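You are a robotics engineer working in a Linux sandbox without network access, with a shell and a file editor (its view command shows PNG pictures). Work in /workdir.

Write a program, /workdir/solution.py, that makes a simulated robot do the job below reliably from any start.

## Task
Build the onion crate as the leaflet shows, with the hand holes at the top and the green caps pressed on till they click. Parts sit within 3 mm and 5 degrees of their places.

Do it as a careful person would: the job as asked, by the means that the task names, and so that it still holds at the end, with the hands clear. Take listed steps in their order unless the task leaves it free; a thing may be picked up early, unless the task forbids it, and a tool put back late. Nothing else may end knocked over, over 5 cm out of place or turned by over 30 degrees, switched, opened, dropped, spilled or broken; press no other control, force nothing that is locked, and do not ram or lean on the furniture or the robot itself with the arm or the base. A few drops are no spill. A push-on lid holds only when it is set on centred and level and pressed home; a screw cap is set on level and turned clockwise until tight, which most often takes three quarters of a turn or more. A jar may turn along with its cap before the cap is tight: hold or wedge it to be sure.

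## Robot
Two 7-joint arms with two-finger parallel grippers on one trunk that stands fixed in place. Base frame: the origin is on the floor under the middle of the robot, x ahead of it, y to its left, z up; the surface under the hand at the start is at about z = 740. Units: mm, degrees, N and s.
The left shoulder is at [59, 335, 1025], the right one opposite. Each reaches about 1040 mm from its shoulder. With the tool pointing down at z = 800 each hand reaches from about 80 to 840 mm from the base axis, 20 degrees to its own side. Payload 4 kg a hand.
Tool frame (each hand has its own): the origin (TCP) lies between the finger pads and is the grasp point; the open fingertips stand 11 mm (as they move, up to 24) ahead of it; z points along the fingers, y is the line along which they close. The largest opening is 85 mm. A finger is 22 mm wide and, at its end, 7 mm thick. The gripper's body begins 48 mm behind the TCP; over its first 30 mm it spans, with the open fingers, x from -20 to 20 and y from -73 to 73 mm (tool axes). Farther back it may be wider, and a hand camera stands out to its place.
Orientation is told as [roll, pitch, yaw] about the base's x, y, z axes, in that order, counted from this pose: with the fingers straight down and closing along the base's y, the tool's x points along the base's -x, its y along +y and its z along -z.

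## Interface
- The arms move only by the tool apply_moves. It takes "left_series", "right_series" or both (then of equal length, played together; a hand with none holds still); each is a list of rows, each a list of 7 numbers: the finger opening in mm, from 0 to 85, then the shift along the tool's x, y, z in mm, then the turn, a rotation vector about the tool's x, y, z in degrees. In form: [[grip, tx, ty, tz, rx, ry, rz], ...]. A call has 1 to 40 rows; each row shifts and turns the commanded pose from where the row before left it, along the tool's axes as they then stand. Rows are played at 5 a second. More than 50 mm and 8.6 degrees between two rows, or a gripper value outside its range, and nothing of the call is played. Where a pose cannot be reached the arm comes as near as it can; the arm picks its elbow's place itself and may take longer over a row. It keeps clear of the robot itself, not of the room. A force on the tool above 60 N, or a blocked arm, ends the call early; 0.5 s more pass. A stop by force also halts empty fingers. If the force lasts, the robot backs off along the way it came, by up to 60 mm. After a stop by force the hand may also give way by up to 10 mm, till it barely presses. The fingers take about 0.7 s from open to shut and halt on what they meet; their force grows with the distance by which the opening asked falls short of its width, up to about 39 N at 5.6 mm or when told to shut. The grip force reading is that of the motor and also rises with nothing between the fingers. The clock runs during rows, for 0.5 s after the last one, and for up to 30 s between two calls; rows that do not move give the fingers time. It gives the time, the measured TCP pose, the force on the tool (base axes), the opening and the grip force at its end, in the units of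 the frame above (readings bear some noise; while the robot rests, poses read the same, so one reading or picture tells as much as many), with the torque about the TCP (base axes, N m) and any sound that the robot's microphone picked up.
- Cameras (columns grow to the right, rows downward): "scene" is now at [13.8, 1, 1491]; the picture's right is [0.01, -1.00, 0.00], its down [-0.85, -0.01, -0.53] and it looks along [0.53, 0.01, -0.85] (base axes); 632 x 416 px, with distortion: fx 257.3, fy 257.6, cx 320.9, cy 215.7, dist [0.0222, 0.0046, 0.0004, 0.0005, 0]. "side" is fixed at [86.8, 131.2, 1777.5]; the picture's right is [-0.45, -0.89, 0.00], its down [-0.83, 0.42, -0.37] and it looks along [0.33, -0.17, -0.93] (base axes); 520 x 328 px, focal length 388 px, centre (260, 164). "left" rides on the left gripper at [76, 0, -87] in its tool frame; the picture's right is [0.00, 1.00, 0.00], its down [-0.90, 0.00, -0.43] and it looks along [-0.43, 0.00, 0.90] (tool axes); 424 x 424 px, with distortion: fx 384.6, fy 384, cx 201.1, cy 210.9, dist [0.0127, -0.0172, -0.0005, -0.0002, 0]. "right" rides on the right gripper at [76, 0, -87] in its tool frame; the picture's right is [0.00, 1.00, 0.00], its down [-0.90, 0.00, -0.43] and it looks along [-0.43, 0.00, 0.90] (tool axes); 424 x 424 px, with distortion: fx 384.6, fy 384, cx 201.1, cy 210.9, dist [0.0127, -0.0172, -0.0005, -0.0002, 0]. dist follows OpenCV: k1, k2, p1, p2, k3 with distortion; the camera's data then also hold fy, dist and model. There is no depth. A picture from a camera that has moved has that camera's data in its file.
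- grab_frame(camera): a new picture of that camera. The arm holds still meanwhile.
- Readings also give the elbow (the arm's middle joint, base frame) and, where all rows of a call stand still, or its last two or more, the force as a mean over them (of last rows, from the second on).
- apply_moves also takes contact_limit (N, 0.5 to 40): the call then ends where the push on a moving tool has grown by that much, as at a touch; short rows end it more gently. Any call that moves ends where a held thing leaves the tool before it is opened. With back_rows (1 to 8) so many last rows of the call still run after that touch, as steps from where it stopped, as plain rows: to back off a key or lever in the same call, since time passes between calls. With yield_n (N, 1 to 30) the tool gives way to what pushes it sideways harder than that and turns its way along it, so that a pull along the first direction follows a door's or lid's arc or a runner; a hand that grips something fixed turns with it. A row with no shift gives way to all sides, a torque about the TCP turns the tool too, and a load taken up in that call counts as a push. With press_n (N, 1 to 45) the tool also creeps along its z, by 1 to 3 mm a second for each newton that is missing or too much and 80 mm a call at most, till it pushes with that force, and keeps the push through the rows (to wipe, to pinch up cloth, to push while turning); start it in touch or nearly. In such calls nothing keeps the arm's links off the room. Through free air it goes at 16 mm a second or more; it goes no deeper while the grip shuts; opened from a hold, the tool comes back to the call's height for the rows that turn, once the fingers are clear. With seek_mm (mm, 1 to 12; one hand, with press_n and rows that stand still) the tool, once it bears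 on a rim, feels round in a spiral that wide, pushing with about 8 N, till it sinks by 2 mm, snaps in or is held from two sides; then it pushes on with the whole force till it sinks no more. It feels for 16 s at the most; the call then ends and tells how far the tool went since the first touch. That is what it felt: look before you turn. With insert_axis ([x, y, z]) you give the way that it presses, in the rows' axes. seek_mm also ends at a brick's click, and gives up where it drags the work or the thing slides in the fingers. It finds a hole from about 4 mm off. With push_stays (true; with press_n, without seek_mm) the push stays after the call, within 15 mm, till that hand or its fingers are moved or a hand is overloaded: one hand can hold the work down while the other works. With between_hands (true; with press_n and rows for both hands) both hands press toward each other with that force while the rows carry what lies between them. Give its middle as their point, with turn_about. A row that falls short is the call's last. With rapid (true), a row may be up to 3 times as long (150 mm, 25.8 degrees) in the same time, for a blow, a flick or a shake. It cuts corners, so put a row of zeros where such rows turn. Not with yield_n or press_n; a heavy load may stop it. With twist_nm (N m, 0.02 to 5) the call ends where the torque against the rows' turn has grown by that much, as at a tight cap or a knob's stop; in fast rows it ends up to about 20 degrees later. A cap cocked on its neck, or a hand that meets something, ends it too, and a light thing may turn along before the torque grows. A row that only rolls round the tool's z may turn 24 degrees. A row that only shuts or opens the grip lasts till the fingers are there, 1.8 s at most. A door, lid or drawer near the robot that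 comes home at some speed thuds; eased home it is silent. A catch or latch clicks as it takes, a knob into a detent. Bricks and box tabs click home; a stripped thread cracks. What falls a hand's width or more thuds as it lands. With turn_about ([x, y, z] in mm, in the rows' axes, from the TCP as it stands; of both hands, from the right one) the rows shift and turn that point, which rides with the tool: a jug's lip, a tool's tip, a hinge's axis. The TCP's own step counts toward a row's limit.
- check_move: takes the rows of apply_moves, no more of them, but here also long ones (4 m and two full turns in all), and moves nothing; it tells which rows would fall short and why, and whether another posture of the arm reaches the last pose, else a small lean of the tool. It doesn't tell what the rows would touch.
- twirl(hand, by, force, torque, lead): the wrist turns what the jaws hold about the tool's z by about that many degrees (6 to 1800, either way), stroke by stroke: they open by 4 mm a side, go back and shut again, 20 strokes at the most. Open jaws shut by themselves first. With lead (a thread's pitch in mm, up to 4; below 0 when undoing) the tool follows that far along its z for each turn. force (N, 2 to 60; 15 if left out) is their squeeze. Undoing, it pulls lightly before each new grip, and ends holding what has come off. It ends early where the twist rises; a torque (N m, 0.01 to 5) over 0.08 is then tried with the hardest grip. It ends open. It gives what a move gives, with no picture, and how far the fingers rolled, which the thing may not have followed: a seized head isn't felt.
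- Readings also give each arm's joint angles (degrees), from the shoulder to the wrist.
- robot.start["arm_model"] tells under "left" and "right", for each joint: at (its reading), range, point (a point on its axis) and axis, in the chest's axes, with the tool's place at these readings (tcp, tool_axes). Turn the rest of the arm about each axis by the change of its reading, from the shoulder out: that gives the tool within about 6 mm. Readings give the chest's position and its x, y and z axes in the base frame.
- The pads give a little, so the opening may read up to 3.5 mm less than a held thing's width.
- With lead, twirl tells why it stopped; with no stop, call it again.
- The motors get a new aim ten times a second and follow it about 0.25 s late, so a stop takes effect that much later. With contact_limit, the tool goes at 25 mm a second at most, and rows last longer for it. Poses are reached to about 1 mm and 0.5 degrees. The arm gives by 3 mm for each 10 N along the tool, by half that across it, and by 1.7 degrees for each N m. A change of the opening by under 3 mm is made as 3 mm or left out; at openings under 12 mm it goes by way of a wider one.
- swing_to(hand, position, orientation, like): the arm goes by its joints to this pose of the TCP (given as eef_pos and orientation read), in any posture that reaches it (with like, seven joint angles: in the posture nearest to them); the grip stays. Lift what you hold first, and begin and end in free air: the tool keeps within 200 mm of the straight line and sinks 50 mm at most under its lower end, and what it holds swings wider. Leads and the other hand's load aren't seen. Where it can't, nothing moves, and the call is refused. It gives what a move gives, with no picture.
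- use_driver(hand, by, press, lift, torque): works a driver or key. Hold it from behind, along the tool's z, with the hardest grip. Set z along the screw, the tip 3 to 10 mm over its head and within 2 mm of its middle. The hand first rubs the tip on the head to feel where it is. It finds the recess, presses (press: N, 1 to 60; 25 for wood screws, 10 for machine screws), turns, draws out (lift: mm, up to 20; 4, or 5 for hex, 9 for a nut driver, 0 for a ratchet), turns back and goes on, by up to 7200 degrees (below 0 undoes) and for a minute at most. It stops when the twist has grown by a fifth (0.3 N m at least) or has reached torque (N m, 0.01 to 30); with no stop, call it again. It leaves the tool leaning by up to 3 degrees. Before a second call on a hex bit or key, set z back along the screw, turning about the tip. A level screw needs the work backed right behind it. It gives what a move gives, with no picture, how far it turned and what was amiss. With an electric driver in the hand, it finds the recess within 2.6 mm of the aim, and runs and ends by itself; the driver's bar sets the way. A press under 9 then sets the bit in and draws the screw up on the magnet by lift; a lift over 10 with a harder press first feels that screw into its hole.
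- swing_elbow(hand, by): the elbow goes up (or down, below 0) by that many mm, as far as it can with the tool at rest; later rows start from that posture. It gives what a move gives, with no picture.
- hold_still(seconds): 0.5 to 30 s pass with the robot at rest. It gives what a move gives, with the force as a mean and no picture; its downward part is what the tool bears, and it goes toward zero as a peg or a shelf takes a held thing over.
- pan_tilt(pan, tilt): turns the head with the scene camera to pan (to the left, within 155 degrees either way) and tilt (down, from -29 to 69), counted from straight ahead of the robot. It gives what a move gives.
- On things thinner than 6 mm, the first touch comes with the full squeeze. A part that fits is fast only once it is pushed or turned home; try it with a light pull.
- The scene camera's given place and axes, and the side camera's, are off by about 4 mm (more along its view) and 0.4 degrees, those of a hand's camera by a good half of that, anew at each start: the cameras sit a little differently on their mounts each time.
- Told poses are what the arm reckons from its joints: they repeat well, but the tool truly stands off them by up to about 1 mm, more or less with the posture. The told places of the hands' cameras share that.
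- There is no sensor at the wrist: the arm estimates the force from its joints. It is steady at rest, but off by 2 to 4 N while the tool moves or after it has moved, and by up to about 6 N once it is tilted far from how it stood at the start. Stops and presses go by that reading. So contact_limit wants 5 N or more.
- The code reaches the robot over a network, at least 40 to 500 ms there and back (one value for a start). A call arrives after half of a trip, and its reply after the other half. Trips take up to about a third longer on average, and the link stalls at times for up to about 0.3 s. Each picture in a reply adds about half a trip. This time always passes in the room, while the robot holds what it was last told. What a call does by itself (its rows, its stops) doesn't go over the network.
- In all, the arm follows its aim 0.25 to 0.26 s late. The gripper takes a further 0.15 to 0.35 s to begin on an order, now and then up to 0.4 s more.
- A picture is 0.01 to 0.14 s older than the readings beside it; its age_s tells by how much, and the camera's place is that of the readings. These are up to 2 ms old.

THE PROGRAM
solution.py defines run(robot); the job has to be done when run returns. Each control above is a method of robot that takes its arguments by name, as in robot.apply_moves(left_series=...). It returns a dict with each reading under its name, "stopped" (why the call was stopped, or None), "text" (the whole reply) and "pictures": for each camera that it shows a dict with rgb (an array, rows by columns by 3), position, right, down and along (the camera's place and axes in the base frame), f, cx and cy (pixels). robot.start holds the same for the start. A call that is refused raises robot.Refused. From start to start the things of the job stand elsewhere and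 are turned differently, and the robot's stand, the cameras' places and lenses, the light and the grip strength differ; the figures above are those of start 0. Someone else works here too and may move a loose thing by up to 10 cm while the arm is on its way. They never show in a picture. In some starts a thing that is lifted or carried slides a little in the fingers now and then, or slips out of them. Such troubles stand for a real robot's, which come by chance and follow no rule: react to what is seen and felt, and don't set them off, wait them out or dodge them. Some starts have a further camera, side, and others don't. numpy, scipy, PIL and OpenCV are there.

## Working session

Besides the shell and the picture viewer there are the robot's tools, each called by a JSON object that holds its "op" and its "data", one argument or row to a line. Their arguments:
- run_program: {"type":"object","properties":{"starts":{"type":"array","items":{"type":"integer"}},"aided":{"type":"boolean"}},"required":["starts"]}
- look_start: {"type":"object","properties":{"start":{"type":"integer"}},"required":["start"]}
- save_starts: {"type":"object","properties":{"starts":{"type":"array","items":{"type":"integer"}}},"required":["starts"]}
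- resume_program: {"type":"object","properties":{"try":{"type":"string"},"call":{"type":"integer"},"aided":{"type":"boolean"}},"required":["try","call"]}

Start 0 reads:
time_s: 0.0
left_eef_pos: [507.5, 194.4, 1021.4]
left_orientation: [0.0, 0.0, 0.1]
left_ft_force: [0.0, 0.0, 0.0]
left_ft_torque: [0.0, 0.0, 0.0]
left_finger_gap: 85.3
left_grasp_force: 0.1
left_joint angles: [-13.1, 30.9, -49.8, 80.8, 23.6, 79.0, 142.9]
left_elbow: [264.9, 386.1, 1388.0]
right_eef_pos: [442.5, -125.9, 1057.7]
right_orientation: [0.0, 0.0, 0.1]
right_ft_force: [0.0, 0.0, 0.0]
right_ft_torque: [0.0, 0.0, 0.0]
right_finger_gap: 85.3
right_grasp_force: 0.0
right_joint angles: [2.0, 21.4, -38.0, 82.7, 13.2, 80.4, 139.8]
right_elbow: [209.9, -332.0, 1418.0]
chest position: [0.1, 0.2, 1024.6]
chest axes: [[1.0, 0.0004, 0.0], [-0.0004, 1.0, 0.0], [0.0, 0.0, 1.0]]
head pan, tilt: [0.7, 57.7]
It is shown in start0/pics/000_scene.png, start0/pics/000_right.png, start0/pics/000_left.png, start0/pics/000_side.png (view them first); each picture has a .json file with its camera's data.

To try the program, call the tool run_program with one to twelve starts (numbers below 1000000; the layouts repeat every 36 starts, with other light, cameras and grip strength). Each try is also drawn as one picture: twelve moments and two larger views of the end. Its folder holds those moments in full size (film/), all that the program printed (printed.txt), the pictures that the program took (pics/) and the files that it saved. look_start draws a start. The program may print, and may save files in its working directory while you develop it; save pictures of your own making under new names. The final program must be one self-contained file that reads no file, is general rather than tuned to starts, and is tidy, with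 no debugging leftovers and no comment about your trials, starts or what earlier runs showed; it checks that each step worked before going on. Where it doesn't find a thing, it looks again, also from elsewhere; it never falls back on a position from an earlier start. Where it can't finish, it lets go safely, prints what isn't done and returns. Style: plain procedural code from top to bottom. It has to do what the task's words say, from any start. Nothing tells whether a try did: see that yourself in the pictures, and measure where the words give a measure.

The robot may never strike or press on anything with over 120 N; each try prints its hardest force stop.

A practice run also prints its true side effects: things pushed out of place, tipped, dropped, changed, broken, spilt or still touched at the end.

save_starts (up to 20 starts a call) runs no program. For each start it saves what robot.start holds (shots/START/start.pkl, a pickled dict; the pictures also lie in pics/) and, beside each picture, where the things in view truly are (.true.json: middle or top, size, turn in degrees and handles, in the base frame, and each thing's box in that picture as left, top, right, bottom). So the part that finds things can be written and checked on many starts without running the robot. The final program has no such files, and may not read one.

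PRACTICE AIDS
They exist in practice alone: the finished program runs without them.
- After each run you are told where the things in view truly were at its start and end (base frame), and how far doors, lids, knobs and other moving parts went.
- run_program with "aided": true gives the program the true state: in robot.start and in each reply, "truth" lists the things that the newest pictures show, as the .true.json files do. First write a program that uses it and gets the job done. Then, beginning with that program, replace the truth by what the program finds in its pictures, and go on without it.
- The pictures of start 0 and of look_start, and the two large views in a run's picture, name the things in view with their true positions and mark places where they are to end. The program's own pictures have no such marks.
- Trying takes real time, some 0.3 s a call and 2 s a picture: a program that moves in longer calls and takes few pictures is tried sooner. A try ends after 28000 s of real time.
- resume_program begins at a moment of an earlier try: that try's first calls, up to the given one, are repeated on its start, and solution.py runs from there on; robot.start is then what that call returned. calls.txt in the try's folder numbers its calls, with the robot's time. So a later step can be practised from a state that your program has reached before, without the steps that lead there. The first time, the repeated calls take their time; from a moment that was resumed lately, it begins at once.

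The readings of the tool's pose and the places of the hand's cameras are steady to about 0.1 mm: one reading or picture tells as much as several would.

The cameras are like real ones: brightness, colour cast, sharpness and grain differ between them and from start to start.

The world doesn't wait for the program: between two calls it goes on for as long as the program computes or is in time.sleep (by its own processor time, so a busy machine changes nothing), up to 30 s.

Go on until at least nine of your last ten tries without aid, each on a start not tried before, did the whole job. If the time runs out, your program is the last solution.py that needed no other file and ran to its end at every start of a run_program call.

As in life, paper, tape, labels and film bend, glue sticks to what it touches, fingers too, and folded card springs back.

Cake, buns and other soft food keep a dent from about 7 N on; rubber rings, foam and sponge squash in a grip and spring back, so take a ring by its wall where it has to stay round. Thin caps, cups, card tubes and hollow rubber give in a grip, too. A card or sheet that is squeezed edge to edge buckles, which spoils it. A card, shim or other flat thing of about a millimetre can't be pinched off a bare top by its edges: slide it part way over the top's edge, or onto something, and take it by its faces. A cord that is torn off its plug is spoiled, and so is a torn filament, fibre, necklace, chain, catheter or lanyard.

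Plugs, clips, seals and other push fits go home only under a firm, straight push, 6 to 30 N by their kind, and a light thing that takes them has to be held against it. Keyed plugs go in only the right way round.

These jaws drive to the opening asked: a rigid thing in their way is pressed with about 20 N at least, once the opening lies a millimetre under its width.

```bash
cd /workdir; ls -laR . | head -50; for f in start0/pics/*.json; do echo $f; cat $f; echo; done; nproc; free -g; python3 -c "import cv2, scipy, numpy; print(cv2.__version__, scipy.__version__, numpy.__version__)"
```

```text
.:
total 16
drwxr-xr-x  4 agent agent 4096 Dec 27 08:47 .
drwxr-xr-x 22 root  root  4096 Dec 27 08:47 ..
drwxr-xr-x  2 agent agent 4096 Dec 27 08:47 pics
drwxr-xr-x  3 agent agent 4096 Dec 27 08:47 start0

./pics:
total 8
drwxr-xr-x 2 agent agent 4096 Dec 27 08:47 .
drwxr-xr-x 4 agent agent 4096 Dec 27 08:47 ..

./start0:
total 12
drwxr-xr-x 3 agent agent 4096 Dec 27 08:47 .
drwxr-xr-x 4 agent agent 4096 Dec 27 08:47 ..
drwxr-xr-x 2 agent agent 4096 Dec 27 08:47 pics

./start0/pics:
total 1056
drwxr-xr-x 2 agent agent   4096 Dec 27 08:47 .
drwxr-xr-x 3 agent agent   4096 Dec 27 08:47 ..
-rw-r--r-- 1 agent agent    274 Jan  1  1970 000_left.json
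-rw-r--r-- 1 agent agent 188810 Jan  1  1970 000_left.png
-rw-r--r-- 1 agent agent    273 Jan  1  1970 000_right.json
-rw-r--r-- 1 agent agent 253624 Jan  1  1970 000_right.png
-rw-r--r-- 1 agent agent    270 Jan  1  1970 000_scene.json
-rw-r--r-- 1 agent agent 314917 Jan  1  1970 000_scene.png
-rw-r--r-- 1 agent agent    194 Jan  1  1970 000_side.json
-rw-r--r-- 1 agent agent 293401 Jan  1  1970 000_side.png
start0/pics/000_left.json
{"position": [431.8, 193.9, 1108.0], "right": [0.0008, 1.0, -0.0003], "down": [0.9031, -0.0007, 0.4295], "along": [0.4295, -0.0006, -0.9031], "f": 384.6, "cx": 201.1, "cy": 210.9, "fy": 384.0, "dist": [0.0127, -0.0172, -0.0005, -0.0002, 0], "model": "radial", "age_s": 0.05}
start0/pics/000_right.json
{"position": [366.9, -125.3, 1144.0], "right": [0.0006, 1.0, -0.0013], "down": [0.9029, -0.0, 0.4299], "along": [0.4299, -0.0014, -0.9029], "f": 384.6, "cx": 201.1, "cy": 210.9, "fy": 384.0, "dist": [0.0127, -0.0172, -0.0005, -0.0002, 0], "model": "radial", "age_s": 0.021}
start0/pics/000_scene.json
{"position": [13.8, 1.0, 1491.0], "right": [0.0135, -0.9999, 0.0], "down": [-0.8452, -0.0114, -0.5343], "along": [0.5342, 0.0072, -0.8453], "f": 257.3, "cx": 320.9, "cy": 215.7, "fy": 257.6, "dist": [0.0222, 0.0046, 0.0004, 0.0005, 0], "model": "radial", "age_s": 0.026}
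start0/pics/000_side.json
{"position": [86.8, 131.2, 1777.5], "right": [-0.4526, -0.8917, 0.0], "down": [-0.8296, 0.421, -0.3668], "along": [0.3271, -0.166, -0.9303], "f": 387.9, "cx": 260.0, "cy": 164.0, "age_s": 0.034}
2
               total        used        free      shared  buff/cache   available
Mem:               3           0           3           0           0           3
Swap:              0           0           0
4.12.0 1.16.1 2.3.5
```

View /workdir/start0/pics/000_scene.png

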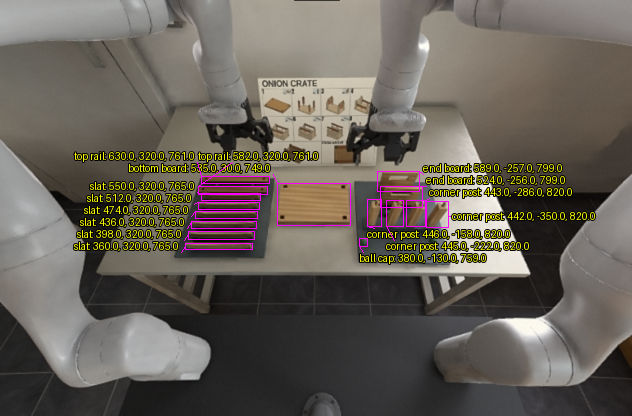

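View /workdir/start0/pics/000_right.png

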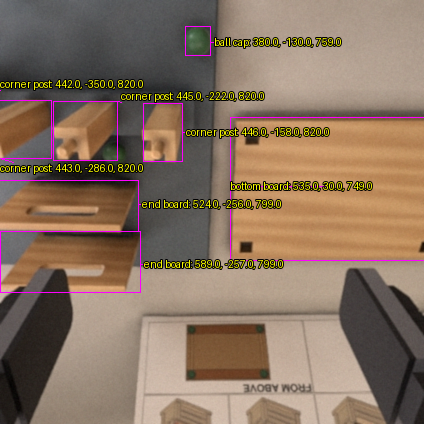

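View /workdir/start0/pics/000_left.png

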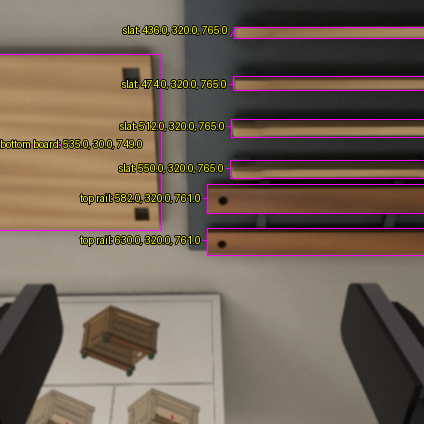

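View /workdir/start0/pics/000_side.png

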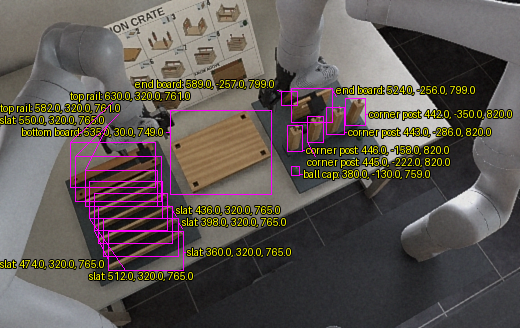

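{"op": "save_starts", "data": {
  "starts": [0,1,2,3,4,5,6,7,8,9,10,11,12,13,14,15,16,17,18,19]
}}

```text
shots/0: start.pkl, pics/000_scene.true.json, pics/000_right.true.json, pics/000_left.true.json, pics/000_side.true.json
shots/1: start.pkl, pics/000_scene.true.json, pics/000_right.true.json, pics/000_left.true.json, pics/000_side.true.json
shots/2: start.pkl, pics/000_scene.true.json, pics/000_right.true.json, pics/000_left.true.json, pics/000_side.true.json
shots/3: start.pkl, pics/000_scene.true.json, pics/000_right.true.json, pics/000_left.true.json, pics/000_side.true.json
shots/4: start.pkl, pics/000_scene.true.json, pics/000_right.true.json, pics/000_left.true.json, pics/000_side.true.json
shots/5: start.pkl, pics/000_scene.true.json, pics/000_right.true.json, pics/000_left.true.json, pics/000_side.true.json
shots/6: start.pkl, pics/000_scene.true.json, pics/000_right.true.json, pics/000_left.true.json, pics/000_side.true.json
shots/7: start.pkl, pics/000_scene.true.json, pics/000_right.true.json, pics/000_left.true.json, pics/000_side.true.json
shots/8: start.pkl, pics/000_scene.true.json, pics/000_right.true.json, pics/000_left.true.json, pics/000_side.true.json
shots/9: start.pkl, pics/000_scene.true.json, pics/000_right.true.json, pics/000_left.true.json, pics/000_side.true.json
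shots/10: start.pkl, pics/000_scene.true.json, pics/000_right.true.json, pics/000_left.true.json, pics/000_side.true.json
shots/11: start.pkl, pics/000_scene.true.json, pics/000_right.true.json, pics/000_left.true.json, pics/000_side.true.json
shots/12: start.pkl, pics/000_scene.true.json, pics/000_right.true.json, pics/000_left.true.json, pics/000_side.true.json
shots/13: start.pkl, pics/000_scene.true.json, pics/000_right.true.json, pics/000_left.true.json, pics/000_side.true.json
shots/14: start.pkl, pics/000_scene.true.json, pics/000_right.true.json, pics/000_left.true.json, pics/000_side.true.json
shots/15: start.pkl, pics/000_scene.true.json, pics/000_right.true.json, pics/000_left.true.json, pics/000_side.true.json
shots/16: start.pkl, pics/000_scene.true.json, pics/000_right.true.json, pics/000_left.true.json, pics/000_side.true.json
shots/17: start.pkl, pics/000_scene.true.json, pics/000_right.true.json, pics/000_left.true.json, pics/000_side.true.json
shots/18: start.pkl, pics/000_scene.true.json, pics/000_right.true.json, pics/000_left.true.json, pics/000_side.true.json
shots/19: start.pkl, pics/000_scene.true.json, pics/000_right.true.json, pics/000_left.true.json, pics/000_side.true.json
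```

```bash
cd /workdir; ls shots/0 shots/0/pics; cat shots/0/pics/000_scene.true.json; echo; python3 -c "
import pickle
s=pickle.load(open('shots/0/start.pkl','rb'))
for k,v in s.items():
    if k=='pictures':
        for c,p in v.items(): print(c,{a:(b if a!='rgb' else b.shape) for a,b in p.items()})
    else: print(k,':',v)
"
```

```text
shots/0:
pics
start.pkl

shots/0/pics:
000_left.json
000_left.png
000_left.true.json
000_right.json
000_right.png
000_right.true.json
000_scene.json
000_scene.png
000_scene.true.json
000_side.json
000_side.png
000_side.true.json
{"time_s": 0.0, "things": [{"name": "bottom board", "centre": [535.0, 30.0, 749.0], "size": [244.0, 164.0, 18.0], "yaw": -90.0, "tilt": 0, "foot_top_z": [740.0, 758.0], "box": [277, 183, 350, 225]}, {"name": "slat", "centre": [360.0, 320.0, 765.0], "size": [197.0, 7.0, 34.0], "yaw": -90.0, "tilt": 0, "foot_top_z": [748.0, 782.0], "box": [185, 243, 252, 249]}, {"name": "slat", "centre": [398.0, 320.0, 765.0], "size": [197.0, 7.0, 34.0], "yaw": -90.0, "tilt": 0, "foot_top_z": [748.0, 782.0], "box": [188, 231, 254, 239]}, {"name": "slat", "centre": [436.0, 320.0, 765.0], "size": [197.0, 7.0, 34.0], "yaw": -90.0, "tilt": 0, "foot_top_z": [748.0, 782.0], "box": [191, 221, 256, 228]}, {"name": "slat", "centre": [474.0, 320.0, 765.0], "size": [197.0, 7.0, 34.0], "yaw": -90.0, "tilt": 0, "foot_top_z": [748.0, 782.0], "box": [195, 211, 257, 218]}, {"name": "slat", "centre": [512.0, 320.0, 765.0], "size": [197.0, 7.0, 34.0], "yaw": -90.0, "tilt": 0, "foot_top_z": [748.0, 782.0], "box": [198, 202, 259, 209]}, {"name": "slat", "centre": [550.0, 320.0, 765.0], "size": [197.0, 7.0, 34.0], "yaw": -90.0, "tilt": 0, "foot_top_z": [748.0, 782.0], "box": [201, 193, 260, 200]}, {"name": "top rail", "centre": [582.0, 320.0, 761.0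], "size": [240.0, 26.0, 10.0], "yaw": -90.0, "tilt": 0, "foot_top_z": [756.0, 766.0], "box": [198, 186, 267, 194]}, {"name": "top rail", "centre": [630.0, 320.0, 761.0], "size": [240.0, 26.0, 10.0], "yaw": -90.0, "tilt": 0, "foot_top_z": [756.0, 766.0], "box": [201, 176, 269, 183]}, {"name": "corner post", "centre": [446.0, -158.0, 820.0], "size": [24.0, 24.0, 140.0], "yaw": -91.0, "tilt": 0, "foot_top_z": [750.0, 890.0], "box": [367, 199, 381, 226]}, {"name": "corner post", "centre": [445.0, -222.0, 820.0], "size": [24.0, 24.0, 140.0], "yaw": -91.0, "tilt": 0, "foot_top_z": [750.0, 890.0], "box": [386, 200, 403, 226]}, {"name": "corner post", "centre": [443.0, -286.0, 820.0], "size": [24.0, 24.0, 140.0], "yaw": -91.0, "tilt": 0, "foot_top_z": [750.0, 890.0], "box": [406, 200, 425, 226]}, {"name": "corner post", "centre": [442.0, -350.0, 820.0], "size": [24.0, 24.0, 140.0], "yaw": -91.0, "tilt": 0, "foot_top_z": [750.0, 890.0], "box": [426, 201, 448, 227]}, {"name": "end board", "centre": [524.0, -256.0, 799.0], "size": [117.0, 7.0, 102.0], "yaw": -91.0, "tilt": 0, "foot_top_z": [748.0, 850.0], "box": [380, 186, 422, 207]}, {"name": "end board", "centre": [589.0, -257.0, 799.0], "size": [117.0, 7.0, 102.0], "yaw": -91.0, "tilt": 0, "foot_top_z": [748.0, 850.0], "box": [377, 171, 419, 191]}, {"name": "ball cap", "centre": [380.0, -130.0, 759.0], "size": [24.0, 24.0, 23.0], "yaw": -152.0, "tilt": 0, "foot_top_z": [748.0, 771.0], "box": [359, 238, 367, 246]}]}
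stopped : None
text : time_s: 0.0
left_eef_pos: [507.5, 194.4, 1021.4]
left_orientation: [0.0, 0.0, 0.1]
left_ft_force: [0.0, 0.0, 0.0]
left_ft_torque: [0.0, 0.0, 0.0]
left_finger_gap: 85.3
left_grasp_force: 0.1
left_joint angles: [-13.1, 30.9, -49.8, 80.8, 23.6, 79.0, 142.9]
left_elbow: [264.9, 386.1, 1388.0]
right_eef_pos: [442.5, -125.9, 1057.7]
right_orientation: [0.0, 0.0, 0.1]
right_ft_force: [0.0, 0.0, 0.0]
right_ft_torque: [0.0, 0.0, 0.0]
right_finger_gap: 85.3
right_grasp_force: 0.0
right_joint angles: [2.0, 21.4, -38.0, 82.7, 13.2, 80.4, 139.8]
right_elbow: [209.9, -332.0, 1418.0]
chest position: [0.1, 0.2, 1024.6]
chest axes: [[1.0, 0.0004, 0.0], [-0.0004, 1.0, 0.0], [0.0, 0.0, 1.0]]
head pan, tilt: [0.7, 57.7]
time_s : 0.0
left_eef_pos : [507.5, 194.4, 1021.4]
left_orientation : [0.0, 0.0, 0.1]
left_ft_force : [0.0, 0.0, 0.0]
left_ft_torque : [0.0, 0.0, 0.0]
left_finger_gap : 85.3
left_grasp_force : 0.1
left_joint angles : [-13.1, 30.9, -49.8, 80.8, 23.6, 79.0, 142.9]
left_elbow : [264.9, 386.1, 1388.0]
right_eef_pos : [442.5, -125.9, 1057.7]
right_orientation : [0.0, 0.0, 0.1]
right_ft_force : [0.0, 0.0, 0.0]
right_ft_torque : [0.0, 0.0, 0.0]
right_finger_gap : 85.3
right_grasp_force : 0.0
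right_joint angles : [2.0, 21.4, -38.0, 82.7, 13.2, 80.4, 139.8]
right_elbow : [209.9, -332.0, 1418.0]
chest position : [0.1, 0.2, 1024.6]
chest axes : [[1.0, 0.0004, 0.0], [-0.0004, 1.0, 0.0], [0.0, 0.0, 1.0]]
head pan, tilt : [0.7, 57.7]
scene {'position': array([1.380e+01, 1.000e+00, 1.491e+03]), 'right': array([ 0.0135, -0.9999,  0.    ]), 'down': array([-0.8452, -0.0114, -0.5343]), 'along': array([ 0.5342,  0.0072, -0.8453]), 'f': 257.3, 'cx': 320.9, 'cy': 215.7, 'fy': 257.6, 'dist': array([0.0222, 0.0046, 0.0004, 0.0005, 0.    ]), 'model': 'radial', 'age_s': 0.026, 'rgb': (416, 632, 3)}
right {'position': array([ 366.9, -125.3, 1144. ]), 'right': array([ 6.0e-04,  1.0e+00, -1.3e-03]), 'down': array([ 0.9029, -0.    ,  0.4299]), 'along': array([ 0.4299, -0.0014, -0.9029]), 'f': 384.6, 'cx': 201.1, 'cy': 210.9, 'fy': 384.0, 'dist': array([ 0.0127, -0.0172, -0.0005, -0.0002,  0.    ]), 'model': 'radial', 'age_s': 0.021, 'rgb': (424, 424, 3)}
left {'position': array([ 431.8,  193.9, 1108. ]), 'right': array([ 8.e-04,  1.e+00, -3.e-04]), 'down': array([ 9.031e-01, -7.000e-04,  4.295e-01]), 'along': array([ 4.295e-01, -6.000e-04, -9.031e-01]), 'f': 384.6, 'cx': 201.1, 'cy': 210.9, 'fy': 384.0, 'dist': array([ 0.0127, -0.0172, -0.0005, -0.0002,  0.    ]), 'model': 'radial', 'age_s': 0.05, 'rgb': (424, 424, 3)}
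side {'position': array([  86.8,  131.2, 1777.5]), 'right': array([-0.4526, -0.8917,  0.    ]), 'down': array([-0.8296,  0.421 , -0.3668]), 'along': array([ 0.3271, -0.166 , -0.9303]), 'f': 387.9, 'cx': 260.0, 'cy': 164.0, 'age_s': 0.034, 'rgb': (328, 520, 3)}
arm_model : {'left': {'at': [-13.09, 30.91, -49.8, 80.82, 23.58, 79.04, 142.87], 'range': [[-175.0, 175.0], [-126.0, 126.0], [-175.0, 175.0], [2.0, 145.0], [-175.0, 175.0], [-117.0, 117.0], [-175.0, 175.0]], 'point': [[60.0, 330.0, -128.4], [58.8, 335.2, 0.0], [162.6, 365.9, 180.5], [264.7, 385.4, 363.5], [424.8, 257.1, 326.3], [507.7, 194.2, 306.2], [507.6, 194.1, 138.7]], 'axis': [[0.0, 0.0, -1.0], [-0.2264, 0.974, 0.0], [0.5004, 0.1163, 0.858], [0.4922, 0.777, -0.3924], [0.783, -0.5921, -0.1904], [0.6032, 0.7976, 0.0003], [0.0, 0.0004, -1.0]], 'slides': [False, False, False, False, False, False, False], 'tcp': [507.6, 194.2, -3.3], 'tool_axes': [[-1.0, -0.0006, 0.0], [-0.0006, 1.0, 0.0004], [0.0, 0.0004, -1.0]]}, 'right': {'at': [1.95, 21.36, -38.04, 82.73, 13.2, 80.39, 139.77], 'range': [[-175.0, 175.0], [-126.0, 126.0], [-175.0, 175.0], [2.0, 145.0], [-175.0, 175.0], [-117.0, 117.0], [-175.0, 175.0]], 'point': [[60.0, -330.0, -128.4], [60.2, -335.4, 0.0], [137.0, -339.1, 195.9], [209.7, -331.6, 393.3], [362.7, -193.9, 360.0], [442.3, -126.3, 342.3], [442.3, -126.2, 174.9]], 'axis': [[0.0, 0.0, 1.0], [-0.0341, 0.9994, 0.0], [-0.364, -0.0124, -0.9313], [-0.6004, 0.7676, 0.2244], [-0.7524, -0.6372, 0.1666], [-0.6464, 0.763, -0.0007], [-0.0007, 0.0003, 1.0]], 'slides': [False, False, False, False, False, False, False], 'tcp': [442.4, -126.2, 32.8], 'tool_axes': [[-1.0, -0.0007, -0.0007], [-0.0007, 1.0, -0.0003], [0.0007, -0.0003, -1.0]]}}
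```

{"op": "save_starts", "data": {
  "starts": [20,21,22,23,24,25,26,27,28,29,30,31,32,33,34,35]
}}

```text
shots/20: start.pkl, pics/000_scene.true.json, pics/000_right.true.json, pics/000_left.true.json, pics/000_side.true.json
shots/21: start.pkl, pics/000_scene.true.json, pics/000_right.true.json, pics/000_left.true.json, pics/000_side.true.json
shots/22: start.pkl, pics/000_scene.true.json, pics/000_right.true.json, pics/000_left.true.json, pics/000_side.true.json
shots/23: start.pkl, pics/000_scene.true.json, pics/000_right.true.json, pics/000_left.true.json, pics/000_side.true.json
shots/24: start.pkl, pics/000_scene.true.json, pics/000_right.true.json, pics/000_left.true.json, pics/000_side.true.json
shots/25: start.pkl, pics/000_scene.true.json, pics/000_right.true.json, pics/000_left.true.json, pics/000_side.true.json
shots/26: start.pkl, pics/000_scene.true.json, pics/000_right.true.json, pics/000_left.true.json, pics/000_side.true.json
shots/27: start.pkl, pics/000_scene.true.json, pics/000_right.true.json, pics/000_left.true.json, pics/000_side.true.json
shots/28: start.pkl, pics/000_scene.true.json, pics/000_right.true.json, pics/000_left.true.json, pics/000_side.true.json
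shots/29: start.pkl, pics/000_scene.true.json, pics/000_right.true.json, pics/000_left.true.json, pics/000_side.true.json
shots/30: start.pkl, pics/000_scene.true.json, pics/000_right.true.json, pics/000_left.true.json, pics/000_side.true.json
shots/31: start.pkl, pics/000_scene.true.json, pics/000_right.true.json, pics/000_left.true.json, pics/000_side.true.json
shots/32: start.pkl, pics/000_scene.true.json, pics/000_right.true.json, pics/000_left.true.json, pics/000_side.true.json
shots/33: start.pkl, pics/000_scene.true.json, pics/000_right.true.json, pics/000_left.true.json, pics/000_side.true.json
shots/34: start.pkl, pics/000_scene.true.json, pics/000_right.true.json, pics/000_left.true.json, pics/000_side.true.json
shots/35: start.pkl, pics/000_scene.true.json, pics/000_right.true.json, pics/000_left.true.json, pics/000_side.true.json
```

```bash
cd /workdir; mkdir -p tools view; cat > tools/summ.py <<'E'
import json,glob,pickle,numpy as np
for s in range(36):
    th={}
    for f in glob.glob(f'shots/{s}/pics/*.true.json'):
        for t in json.load(open(f))['things']:
            th[(t['name'],tuple(t['centre']))]=t
    st=pickle.load(open(f'shots/{s}/start.pkl','rb'))
    print('==',s,list(st['pictures']),st['chest position'],st['head pan, tilt'],st['left_eef_pos'],st['right_eef_pos'], st['left_orientation'],st['right_orientation'])
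    names=sorted(set(k[0] for k in th))
    for n in names:
        L=[t for k,t in th.items() if k[0]==n]
        print('  ',n,set(tuple(t['size']) for t in L),[(*[int(c) for c in t['centre']],int(t['yaw'])) for t in L])
E
python3 tools/summ.py | head -130
```

```text
== 0 ['scene', 'right', 'left', 'side'] [0.1, 0.2, 1024.6] [0.7, 57.7] [507.5, 194.4, 1021.4] [442.5, -125.9, 1057.7] [0.0, 0.0, 0.1] [0.0, 0.0, 0.1]
   ball cap {(24.0, 24.0, 23.0)} [(380, -130, 759, -152)]
   bottom board {(244.0, 164.0, 18.0)} [(535, 30, 749, -90)]
   corner post {(24.0, 24.0, 140.0)} [(446, -158, 820, -91), (445, -222, 820, -91), (443, -286, 820, -91), (442, -350, 820, -91)]
   end board {(117.0, 7.0, 102.0)} [(524, -256, 799, -91), (589, -257, 799, -91)]
   slat {(197.0, 7.0, 34.0)} [(360, 320, 765, -90), (398, 320, 765, -90), (436, 320, 765, -90), (474, 320, 765, -90), (512, 320, 765, -90), (550, 320, 765, -90)]
   top rail {(240.0, 26.0, 10.0)} [(582, 320, 761, -90), (630, 320, 761, -90)]
== 1 ['scene', 'right', 'left', 'side'] [-0.1, -0.1, 1024.8] [4.5, 58.6] [483.2, 248.0, 1072.9] [522.0, -150.2, 1018.7] [0.0, 0.0, 0.0] [0.2, 0.0, 0.1]
   ball cap {(24.0, 24.0, 23.0)} [(495, -137, 759, -29)]
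   bottom board {(244.0, 164.0, 18.0)} [(479, 42, 749, -85)]
   corner post {(24.0, 24.0, 140.0)} [(419, -167, 820, -93), (416, -231, 820, -93), (413, -295, 820, -93), (410, -359, 820, -93)]
   end board {(117.0, 7.0, 102.0)} [(495, -267, 799, -93), (560, -270, 799, -93)]
   slat {(197.0, 7.0, 34.0)} [(311, 335, 765, -85), (349, 338, 765, -85), (387, 341, 765, -85), (425, 344, 765, -85), (463, 347, 765, -85), (501, 350, 765, -85)]
   top rail {(240.0, 26.0, 10.0)} [(533, 352, 761, -85), (581, 356, 761, -85)]
== 2 ['scene', 'right', 'left', 'side'] [-0.1, 0.1, 1024.9] [0.1, 55.5] [520.3, 156.1, 983.6] [502.8, -204.7, 1008.2] [0.0, 0.0, 0.0] [0.0, 0.0, 0.0]
   ball cap {(24.0, 24.0, 23.0)} [(552, -191, 759, -104)]
   bottom board {(244.0, 164.0, 18.0)} [(585, -20, 749, -90)]
   corner post {(24.0, 24.0, 140.0)} [(501, -224, 820, -86), (505, -288, 820, -86), (509, -352, 820, -86), (514, -416, 820, -86)]
   end board {(117.0, 7.0, 102.0)} [(587, -314, 799, -86), (652, -310, 799, -86)]
   slat {(197.0, 7.0, 34.0)} [(410, 270, 765, -90), (448, 270, 765, -90), (486, 270, 765, -90), (524, 270, 765, -90), (562, 270, 765, -90), (600, 270, 765, -90)]
   top rail {(240.0, 26.0, 10.0)} [(632, 270, 761, -90), (680, 270, 761, -90)]
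== 3 ['scene', 'right', 'left', 'side'] [0.1, -0.1, 1024.7] [6.7, 57.6] [469.2, 350.3, 1065.9] [520.8, -152.5, 986.9] [0.0, 0.0, 0.0] [0.1, 0.3, -0.3]
   ball cap {(24.0, 24.0, 23.0)} [(389, -16, 752, 36)]
   bottom board {(244.0, 164.0, 18.0)} [(545, 76, 749, -88)]
   corner post {(24.0, 24.0, 140.0)} [(465, -115, 820, -92), (463, -179, 820, -92), (461, -243, 820, -92), (458, -307, 820, -92)]
   end board {(117.0, 7.0, 102.0)} [(542, -213, 799, -92), (607, -216, 799, -92)]
   slat {(197.0, 7.0, 34.0)} [(363, 392, 765, -94), (401, 389, 765, -94), (439, 386, 765, -94), (477, 383, 765, -94), (515, 380, 765, -94), (553, 378, 765, -94)]
   top rail {(240.0, 26.0, 10.0)} [(585, 375, 761, -94), (632, 372, 761, -94)]
== 4 ['scene', 'right', 'left', 'side'] [-0.0, -0.0, 1024.9] [-4.1, 56.9] [471.2, 271.5, 1075.7] [489.4, -236.1, 1028.9] [0.0, -0.2, -0.2] [0.0, -0.1, 0.0]
   ball cap {(24.0, 24.0, 23.0)} [(294, -198, 759, -172)]
   bottom board {(244.0, 164.0, 18.0)} [(524, 17, 749, -93)]
   corner post {(24.0, 24.0, 140.0)} [(408, -178, 820, -89), (410, -242, 820, -89), (411, -306, 820, -89), (413, -370, 820, -89)]
   end board {(117.0, 7.0, 102.0)} [(490, -273, 799, -89), (555, -271, 799, -89)]
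   slat {(197.0, 7.0, 34.0)} [(310, 320, 765, -90), (348, 320, 765, -90), (386, 320, 765, -90), (424, 320, 765, -90), (462, 320, 765, -90), (500, 320, 765, -90)]
   top rail {(240.0, 26.0, 10.0)} [(532, 320, 761, -90), (580, 320, 761, -90)]
== 5 ['scene', 'right', 'left', 'side'] [0.0, 0.0, 1024.8] [1.6, 60.0] [477.0, 261.1, 1029.2] [448.7, -100.4, 1072.8] [0.0, -0.1, 0.0] [0.0, 0.0, 0.0]
   ball cap {(24.0, 24.0, 23.0)} [(285, -123, 759, 141)]
   bottom board {(244.0, 164.0, 18.0)} [(524, 79, 749, -84)]
   corner post {(24.0, 24.0, 140.0)} [(407, -121, 820, -93), (404, -184, 820, -93), (401, -248, 820, -93), (397, -312, 820, -93)]
   end board {(117.0, 7.0, 102.0)} [(482, -220, 799, -93), (547, -224, 799, -93)]
   slat {(197.0, 7.0, 34.0)} [(311, 373, 765, -89), (349, 373, 765, -89), (387, 374, 765, -89), (425, 374, 765, -89), (463, 375, 765, -89), (501, 375, 765, -89)]
   top rail {(240.0, 26.0, 10.0)} [(533, 375, 761, -89), (581, 376, 761, -89)]
== 6 ['scene', 'right', 'left', 'side'] [-0.2, 0.1, 1024.9] [8.9, 53.9] [414.8, 351.2, 1084.6] [524.1, -143.6, 1023.6] [0.0, 0.0, 0.0] [0.0, -0.1, 0.0]
   ball cap {(24.0, 24.0, 23.0)} [(512, -35, 759, 77)]
   bottom board {(244.0, 164.0, 18.0)} [(631, 142, 749, -177)]
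   corner post {(24.0, 24.0, 140.0)} [(562, -65, 820, -90), (562, -129, 820, -90), (563, -193, 820, -90), (563, -257, 820, -90)]
   end board {(117.0, 7.0, 102.0)} [(642, -160, 799, -90), (707, -160, 799, -90)]
   slat {(197.0, 7.0, 34.0)} [(460, 412, 765, -93), (498, 410, 765, -93), (536, 408, 765, -93), (574, 407, 765, -93), (612, 405, 765, -93), (650, 403, 765, -93)]
   top rail {(240.0, 26.0, 10.0)} [(682, 401, 761, -93), (730, 399, 761, -93)]
== 7 ['scene', 'right', 'left', 'side'] [-0.0, 0.0, 1024.7] [-9.9, 56.4] [503.4, 203.3, 1025.8] [481.6, -253.0, 1024.3] [0.0, 0.0, 0.0] [0.0, 0.0, -0.3]
   ball cap {(24.0, 24.0, 23.0)} [(403, -206, 759, -37)]
   bottom board {(244.0, 164.0, 18.0)} [(532, -19, 749, -84)]
   corner post {(24.0, 24.0, 140.0)} [(460, -214, 820, -90), (460, -278, 820, -90), (460, -342, 820, -90), (460, -406, 820, -90)]
   end board {(117.0, 7.0, 102.0)} [(540, -310, 799, -90), (605, -310, 799, -90)]
   slat {(197.0, 7.0, 34.0)} [(361, 274, 765, -88), (399, 276, 765, -88), (437, 277, 765, -88), (475, 279, 765, -88), (513, 280, 765, -88), (551, 282, 765, -88)]
   top rail {(240.0, 26.0, 10.0)} [(583, 283, 761, -88), (631, 285, 761, -88)]
== 8 ['scene', 'right', 'left', 'side'] [-0.1, -0.0, 1024.8] [3.8, 57.2] [451.0, 304.2, 1051.1] [524.1, -142.2, 1004.0] [-0.1, -0.1, 0.2] [-0.1, 0.0, 0.0]
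   ball cap {(24.0, 24.0, 23.0)} [(495, -134, 759, 21)]
   bottom board {(244.0, 164.0, 18.0)} [(518, 54, 749, -163)]
   corner post {(24.0, 24.0, 140.0)} [(442, -128, 820, -88), (444, -192, 820, -88), (446, -256, 820, -88), (448, -320, 820, -88)]
   end board {(117.0, 7.0, 102.0)} [(525, -221, 799, -88), (590, -219, 799, -88)]
   slat {(197.0, 7.0, 34.0)} [(360, 370, 765, -90), (398, 370, 765, -90), (436, 370, 765, -90), (474, 370, 765, -90), (512, 370, 765, -90), (550, 370, 765, -90)]
   top rail {(240.0, 26.0, 10.0)} [(582, 370, 761, -90), (630, 370, 761, -90)]
== 9 ['scene', 'right', 'left', 'side'] [0.0, 0.0, 1024.8] [8.7, 60.0] [526.8, 456.3, 1055.9] [374.3, -39.7, 1064.1] [0.1, 0.0, 0.1] [0.0, 0.2, 0.1]
   ball cap {(24.0, 24.0, 23.0)} [(291, -49, 759, 80)]
   bottom board {(244.0, 164.0, 18.0)} [(503, 133, 749, -85)]
   corner post {(24.0, 24.0, 140.0)} [(410, -64, 820, -90), (410, -128, 820, -90), (410, -192, 820, -90), (410, -256, 820, -90)]
   end board {(117.0, 7.0, 102.0)} [(490, -160, 799, -90), (555, -160, 799, -90)]
   slat {(197.0, 7.0, 34.0)} [(310, 420, 765, -90), (348, 420, 765, -90), (386, 420, 765, -90), (424, 420, 765, -90), (462, 420, 765, -90), (500, 420, 765, -90)]
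   top rail {(240.0, 26.0, 10.0)} [(532, 420, 761, -90), (580, 420, 761, -90)]
== 10 ['scene', 'right', 'left', 'side'] [-0.1, -0.2, 1024.7] [-1.7, 52.1] [426.4, 171.4, 1059.3] [428.4, -166.7, 1071.8] [0.1, 0.2, 0.0] [0.0, -0.1, 0.1]
   ball cap {(24.0, 24.0, 23.0)} [(511, -174, 759, 37)]
   bottom board {(244.0, 164.0, 18.0)} [(677, -16, 749, -84)]
   corner post {(24.0, 24.0, 140.0)} [(555, -218, 820, -92), (553, -282, 820, -92), (550, -345, 820, -92), (547, -409, 820, -92)]
   end board {(117.0, 7.0, 102.0)} [(631, -317, 799, -92), (696, -319, 799, -92)]
   slat {(197.0, 7.0, 34.0)} [(460, 270, 765, -90), (498, 270, 765, -90), (536, 270, 765, -90), (574, 270, 765, -90), (612, 270, 765, -90), (650, 270, 765, -90)]
   top rail {(240.0, 26.0, 10.0)} [(682, 270, 761, -90), (730, 270, 761, -90)]
== 11 ['scene', 'right', 'left', 'side'] [-0.1, 0.0, 1024.8] [11.9, 53.2] [492.3, 363.0, 1044.5] [537.8, -76.9, 997.5] [0.0, 0.0, 0.1] [0.0, 0.0, 0.1]
   ball cap {(24.0, 24.0, 23.0)} [(458, -81, 759, -160)]
   bottom board {(244.0, 164.0, 18.0)} [(635, 130, 749, -90)]
   corner post {(24.0, 24.0, 140.0)} [(561, -57, 820, -89), (562, -121, 820, -89), (563, -185, 820, -89), (564, -249, 820, -89)]
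   end board {(117.0, 7.0, 102.0)} [(643, -152, 799, -89), (708, -151, 799, -89)]
   slat {(197.0, 7.0, 34.0)} [(463, 418, 765, -89), (501, 419, 765, -89), (539, 420, 765, -89), (577, 421, 765, -89), (615, 421, 765, -89), (653, 422, 765, -89)]
   top rail {(240.0, 26.0, 10.0)} [(685, 423, 761, -89), (733, 424, 761, -89)]
== 12 ['scene', 'right', 'left', 'side'] [0.2, 0.1, 1024.7] [2.1, 58.8] [520.3, 349.2, 992.4] [534.2, -100.3, 1023.6] [0.0, 0.1, 0.0] [0.1, 0.0, -0.1]
   ball cap {(24.0, 24.0, 23.0)} [(336, -93, 759, 135)]
   bottom board {(244.0, 164.0, 18.0)} [(481, 67, 749, -4)]
   corner post {(24.0, 24.0, 140.0)} [(410, -114, 820, -90), (410, -178, 820, -90), (410, -242, 820, -90), (410, -306, 820, -90)]
   end board {(117.0, 7.0, 102.0)} [(490, -210, 799, -90), (555, -210, 799, -90)]
   slat {(197.0, 7.0, 34.0)} [(310, 370, 765, -90), (348, 370, 765, -90), (386, 370, 765, -90), (424, 370, 765, -90), (462, 370, 765, -90), (500, 370, 765, -90)]
   top rail {(240.0, 26.0, 10.0)} [(532, 370, 761, -90), (580, 370, 761, -90)]
== 13 ['scene', 'right', 'left', 'side'] [-0.1, 0.1, 1024.9] [9.2, 53.3] [441.6, 317.3, 1087.2] [519.3, -159.4, 1028.2] [0.1, -0.1, 0.0] [0.0, 0.0, 0.1]
   ball cap {(24.0, 24.0, 23.0)} [(466, -57, 751, 62)]
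   bottom board {(244.0, 164.0, 18.0)} [(648, 82, 749, -75)]
   corner post {(24.0, 24.0, 140.0)} [(549, -124, 820, -88), (551, -188, 820, -88), (553, -252, 820, -88), (555, -316, 820, -88)]
   end board {(117.0, 7.0, 102.0)} [(632, -218, 799, -88), (697, -216, 799, -88)]
   slat {(197.0, 7.0, 34.0)} [(463, 412, 765, -94), (501, 409, 765, -94), (539, 406, 765, -94), (577, 403, 765, -94), (615, 400, 765, -94), (653, 397, 765, -94)]
   top rail {(240.0, 26.0, 10.0)} [(685, 394, 761, -94), (733, 391, 761, -94)]
== 14 ['scene', 'right', 'left', 'side'] [0.0, -0.0, 1024.7] [3.5, 56.9] [495.0, 224.2, 1062.0] [429.8, -163.0, 1089.6] [0.0, 0.0, 0.0] [0.0, 0.0, 0.0]
   ball cap {(24.0, 24.0, 23.0)} [(508, -160, 759, 141)]
   bottom board {(244.0, 164.0, 18.0)} [(529, -11, 749, 2)]
   corner post {(24.0, 24.0, 140.0)} [(460, -164, 820, -90), (460, -228, 820, -90), (460, -292, 820, -90), (460, -356, 820, -90)]
   end board {(117.0, 7.0, 102.0)} [(540, -260, 799, -90), (605, -260, 799, -90)]
   slat {(197.0, 7.0, 34.0)} [(360, 320, 765, -90), (398, 320, 765, -90), (436, 320, 765, -90), (474, 320, 765, -90), (512, 320, 765, -90), (550, 320, 765, -90)]
   top rail {(240.0, 26.0, 10.0)} [(582, 320, 761, -90), (630, 320, 761, -90)]
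== 15 ['scene', 'right', 'left', 'side'] [-0.1, 0.1, 1025.0] [-4.0, 56.4] [433.3, 153.6, 1057.9] [407.8, -212.6, 1088.4] [0.0, 0.0, 0.0] [0.0, -0.1, 0.1]
   ball cap {(24.0, 24.0, 23.0)} [(506, -253, 759, 11)]
   bottom board {(244.0, 164.0, 18.0)} [(535, -20, 749, -90)]
   corner post {(24.0, 24.0, 140.0)} [(460, -209, 820, -89), (461, -273, 820, -89), (463, -337, 820, -89), (465, -401, 820, -89)]
   end board {(117.0, 7.0, 102.0)} [(542, -303, 799, -89), (607, -301, 799, -89)]
   slat {(197.0, 7.0, 34.0)} [(360, 270, 765, -90), (398, 270, 765, -90), (436, 270, 765, -90), (474, 270, 765, -90), (512, 270, 765, -90), (550, 270, 765, -90)]
   top rail {(240.0, 26.0, 10.0)} [(582, 270, 761, -90), (630, 270, 761, -90)]
== 16 ['scene', 'right', 'left', 'side'] [0.2, 0.1, 1024.7] [-11.9, 54.2] [510.3, 186.4, 1031.1] [465.5, -280.7, 1047.6] [0.0, 0.0, 0.0] [0.0, 0.0, -0.1]
   ball cap {(24.0, 24.0, 23.0)} [(460, -266, 759, 146)]
   bottom board {(244.0, 164.0, 18.0)} [(622, -77, 749, -93)]
   corner post {(24.0, 24.0, 140.0)} [(510, -264, 820, -90), (510, -328, 820, -90), (510, -392, 820, -90), (510, -456, 820, -90)]
   end board {(117.0, 7.0, 102.0)} [(590, -360, 799, -90), (655, -360, 799, -90)]
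   slat {(197.0, 7.0, 34.0)} [(410, 220, 765, -90), (448, 220, 765, -90), (486, 220, 765, -90), (524, 220, 765, -90), (562, 220, 765, -90), (600, 220, 765, -90)]
   top rail {(240.0, 26.0, 10.0)} [(632, 220, 761, -90), (680, 220, 761, -90)]
== 17 ['scene', 'right', 'left', 'side'] [-0.0, 0.0, 1024.8] [12.8, 59.4] [462.5, 286.0, 1086.0] [535.8, -89.5, 984.3] [-0.1, -0.1, 0.0] [0.0, -0.1, 0.0]
   ball cap {(24.0, 24.0, 23.0)} [(481, -35, 759, -112)]
   bottom board {(244.0, 164.0, 18.0)} [(493, 133, 749, -86)]
   corner post {(24.0, 24.0, 140.0)} [(410, -64, 820, -90), (410, -128, 820, -90), (410, -192, 820, -90), (410, -256, 820, -90)]
   end board {(117.0, 7.0, 102.0)} [(490, -160, 799, -90), (555, -160, 799, -90)]
   slat {(197.0, 7.0, 34.0)} [(310, 420, 765, -90), (348, 420, 765, -90), (386, 420, 765, -90), (424, 420, 765, -90), (462, 420, 765, -90), (500, 420, 765, -90)]
   top rail {(240.0, 26.0, 10.0)} [(532, 420, 761, -90), (580, 420, 761, -90)]
== 18 ['scene', 'right', 'left', 'side'] [0.1, -0.1, 1024.6] [-2.0, 56.3] [492.6, 231.6, 984.8] [525.1, -140.2, 1026.9] [0.1, -0.1, 0.1] [0.1, 0.1, 0.0]
   ball cap {(24.0, 24.0, 23.0)} [(507, -201, 759, 56)]
   bottom board {(244.0, 164.0, 18.0)} [(549, 35, 749, -86)]
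   corner post {(24.0, 24.0, 140.0)} [(460, -164, 820, -90), (460, -228, 820, -90), (460, -292, 820, -90), (460, -356, 820, -90)]Traceback (most recent call last):
  File "/workdir/tools/summ.py", line 12, in <module>
    print('  ',n,set(tuple(t['size']) for t in L),[(*[int(c) for c in t['centre']],int(t['yaw'])) for t in L])
    ~~~~~^^^^^^^^^^^^^^^^^^^^^^^^^^^^^^^^^^^^^^^^^^^^^^^^^^^^^^^^^^^^^^^^^^^^^^^^^^^^^^^^^^^^^^^^^^^^^^^^^^^^^
BrokenPipeError: [Errno 32] Broken pipe
```

```bash
cd /workdir; cat > tools/mont.py <<'E'
import cv2,numpy as np
for k in range(3):
    ims=[]
    for s in range(k*12,k*12+12):
        im=cv2.imread(f'shots/{s}/pics/000_scene.png')
        h,w=im.shape[:2]
        im=im[40:330,100:540]
        im=cv2.resize(im,(528,348),interpolation=cv2.INTER_CUBIC)
        cv2.putText(im,f'{s} {w}x{h}',(5,20),0,0.7,(0,255,255),2)
        ims.append(im)
    cv2.imwrite(f'view/m{k}.png',np.vstack([np.hstack(ims[i*3:i*3+3]) for i in range(4)]))
E
python3 tools/mont.py
```

```text
(no output)
```

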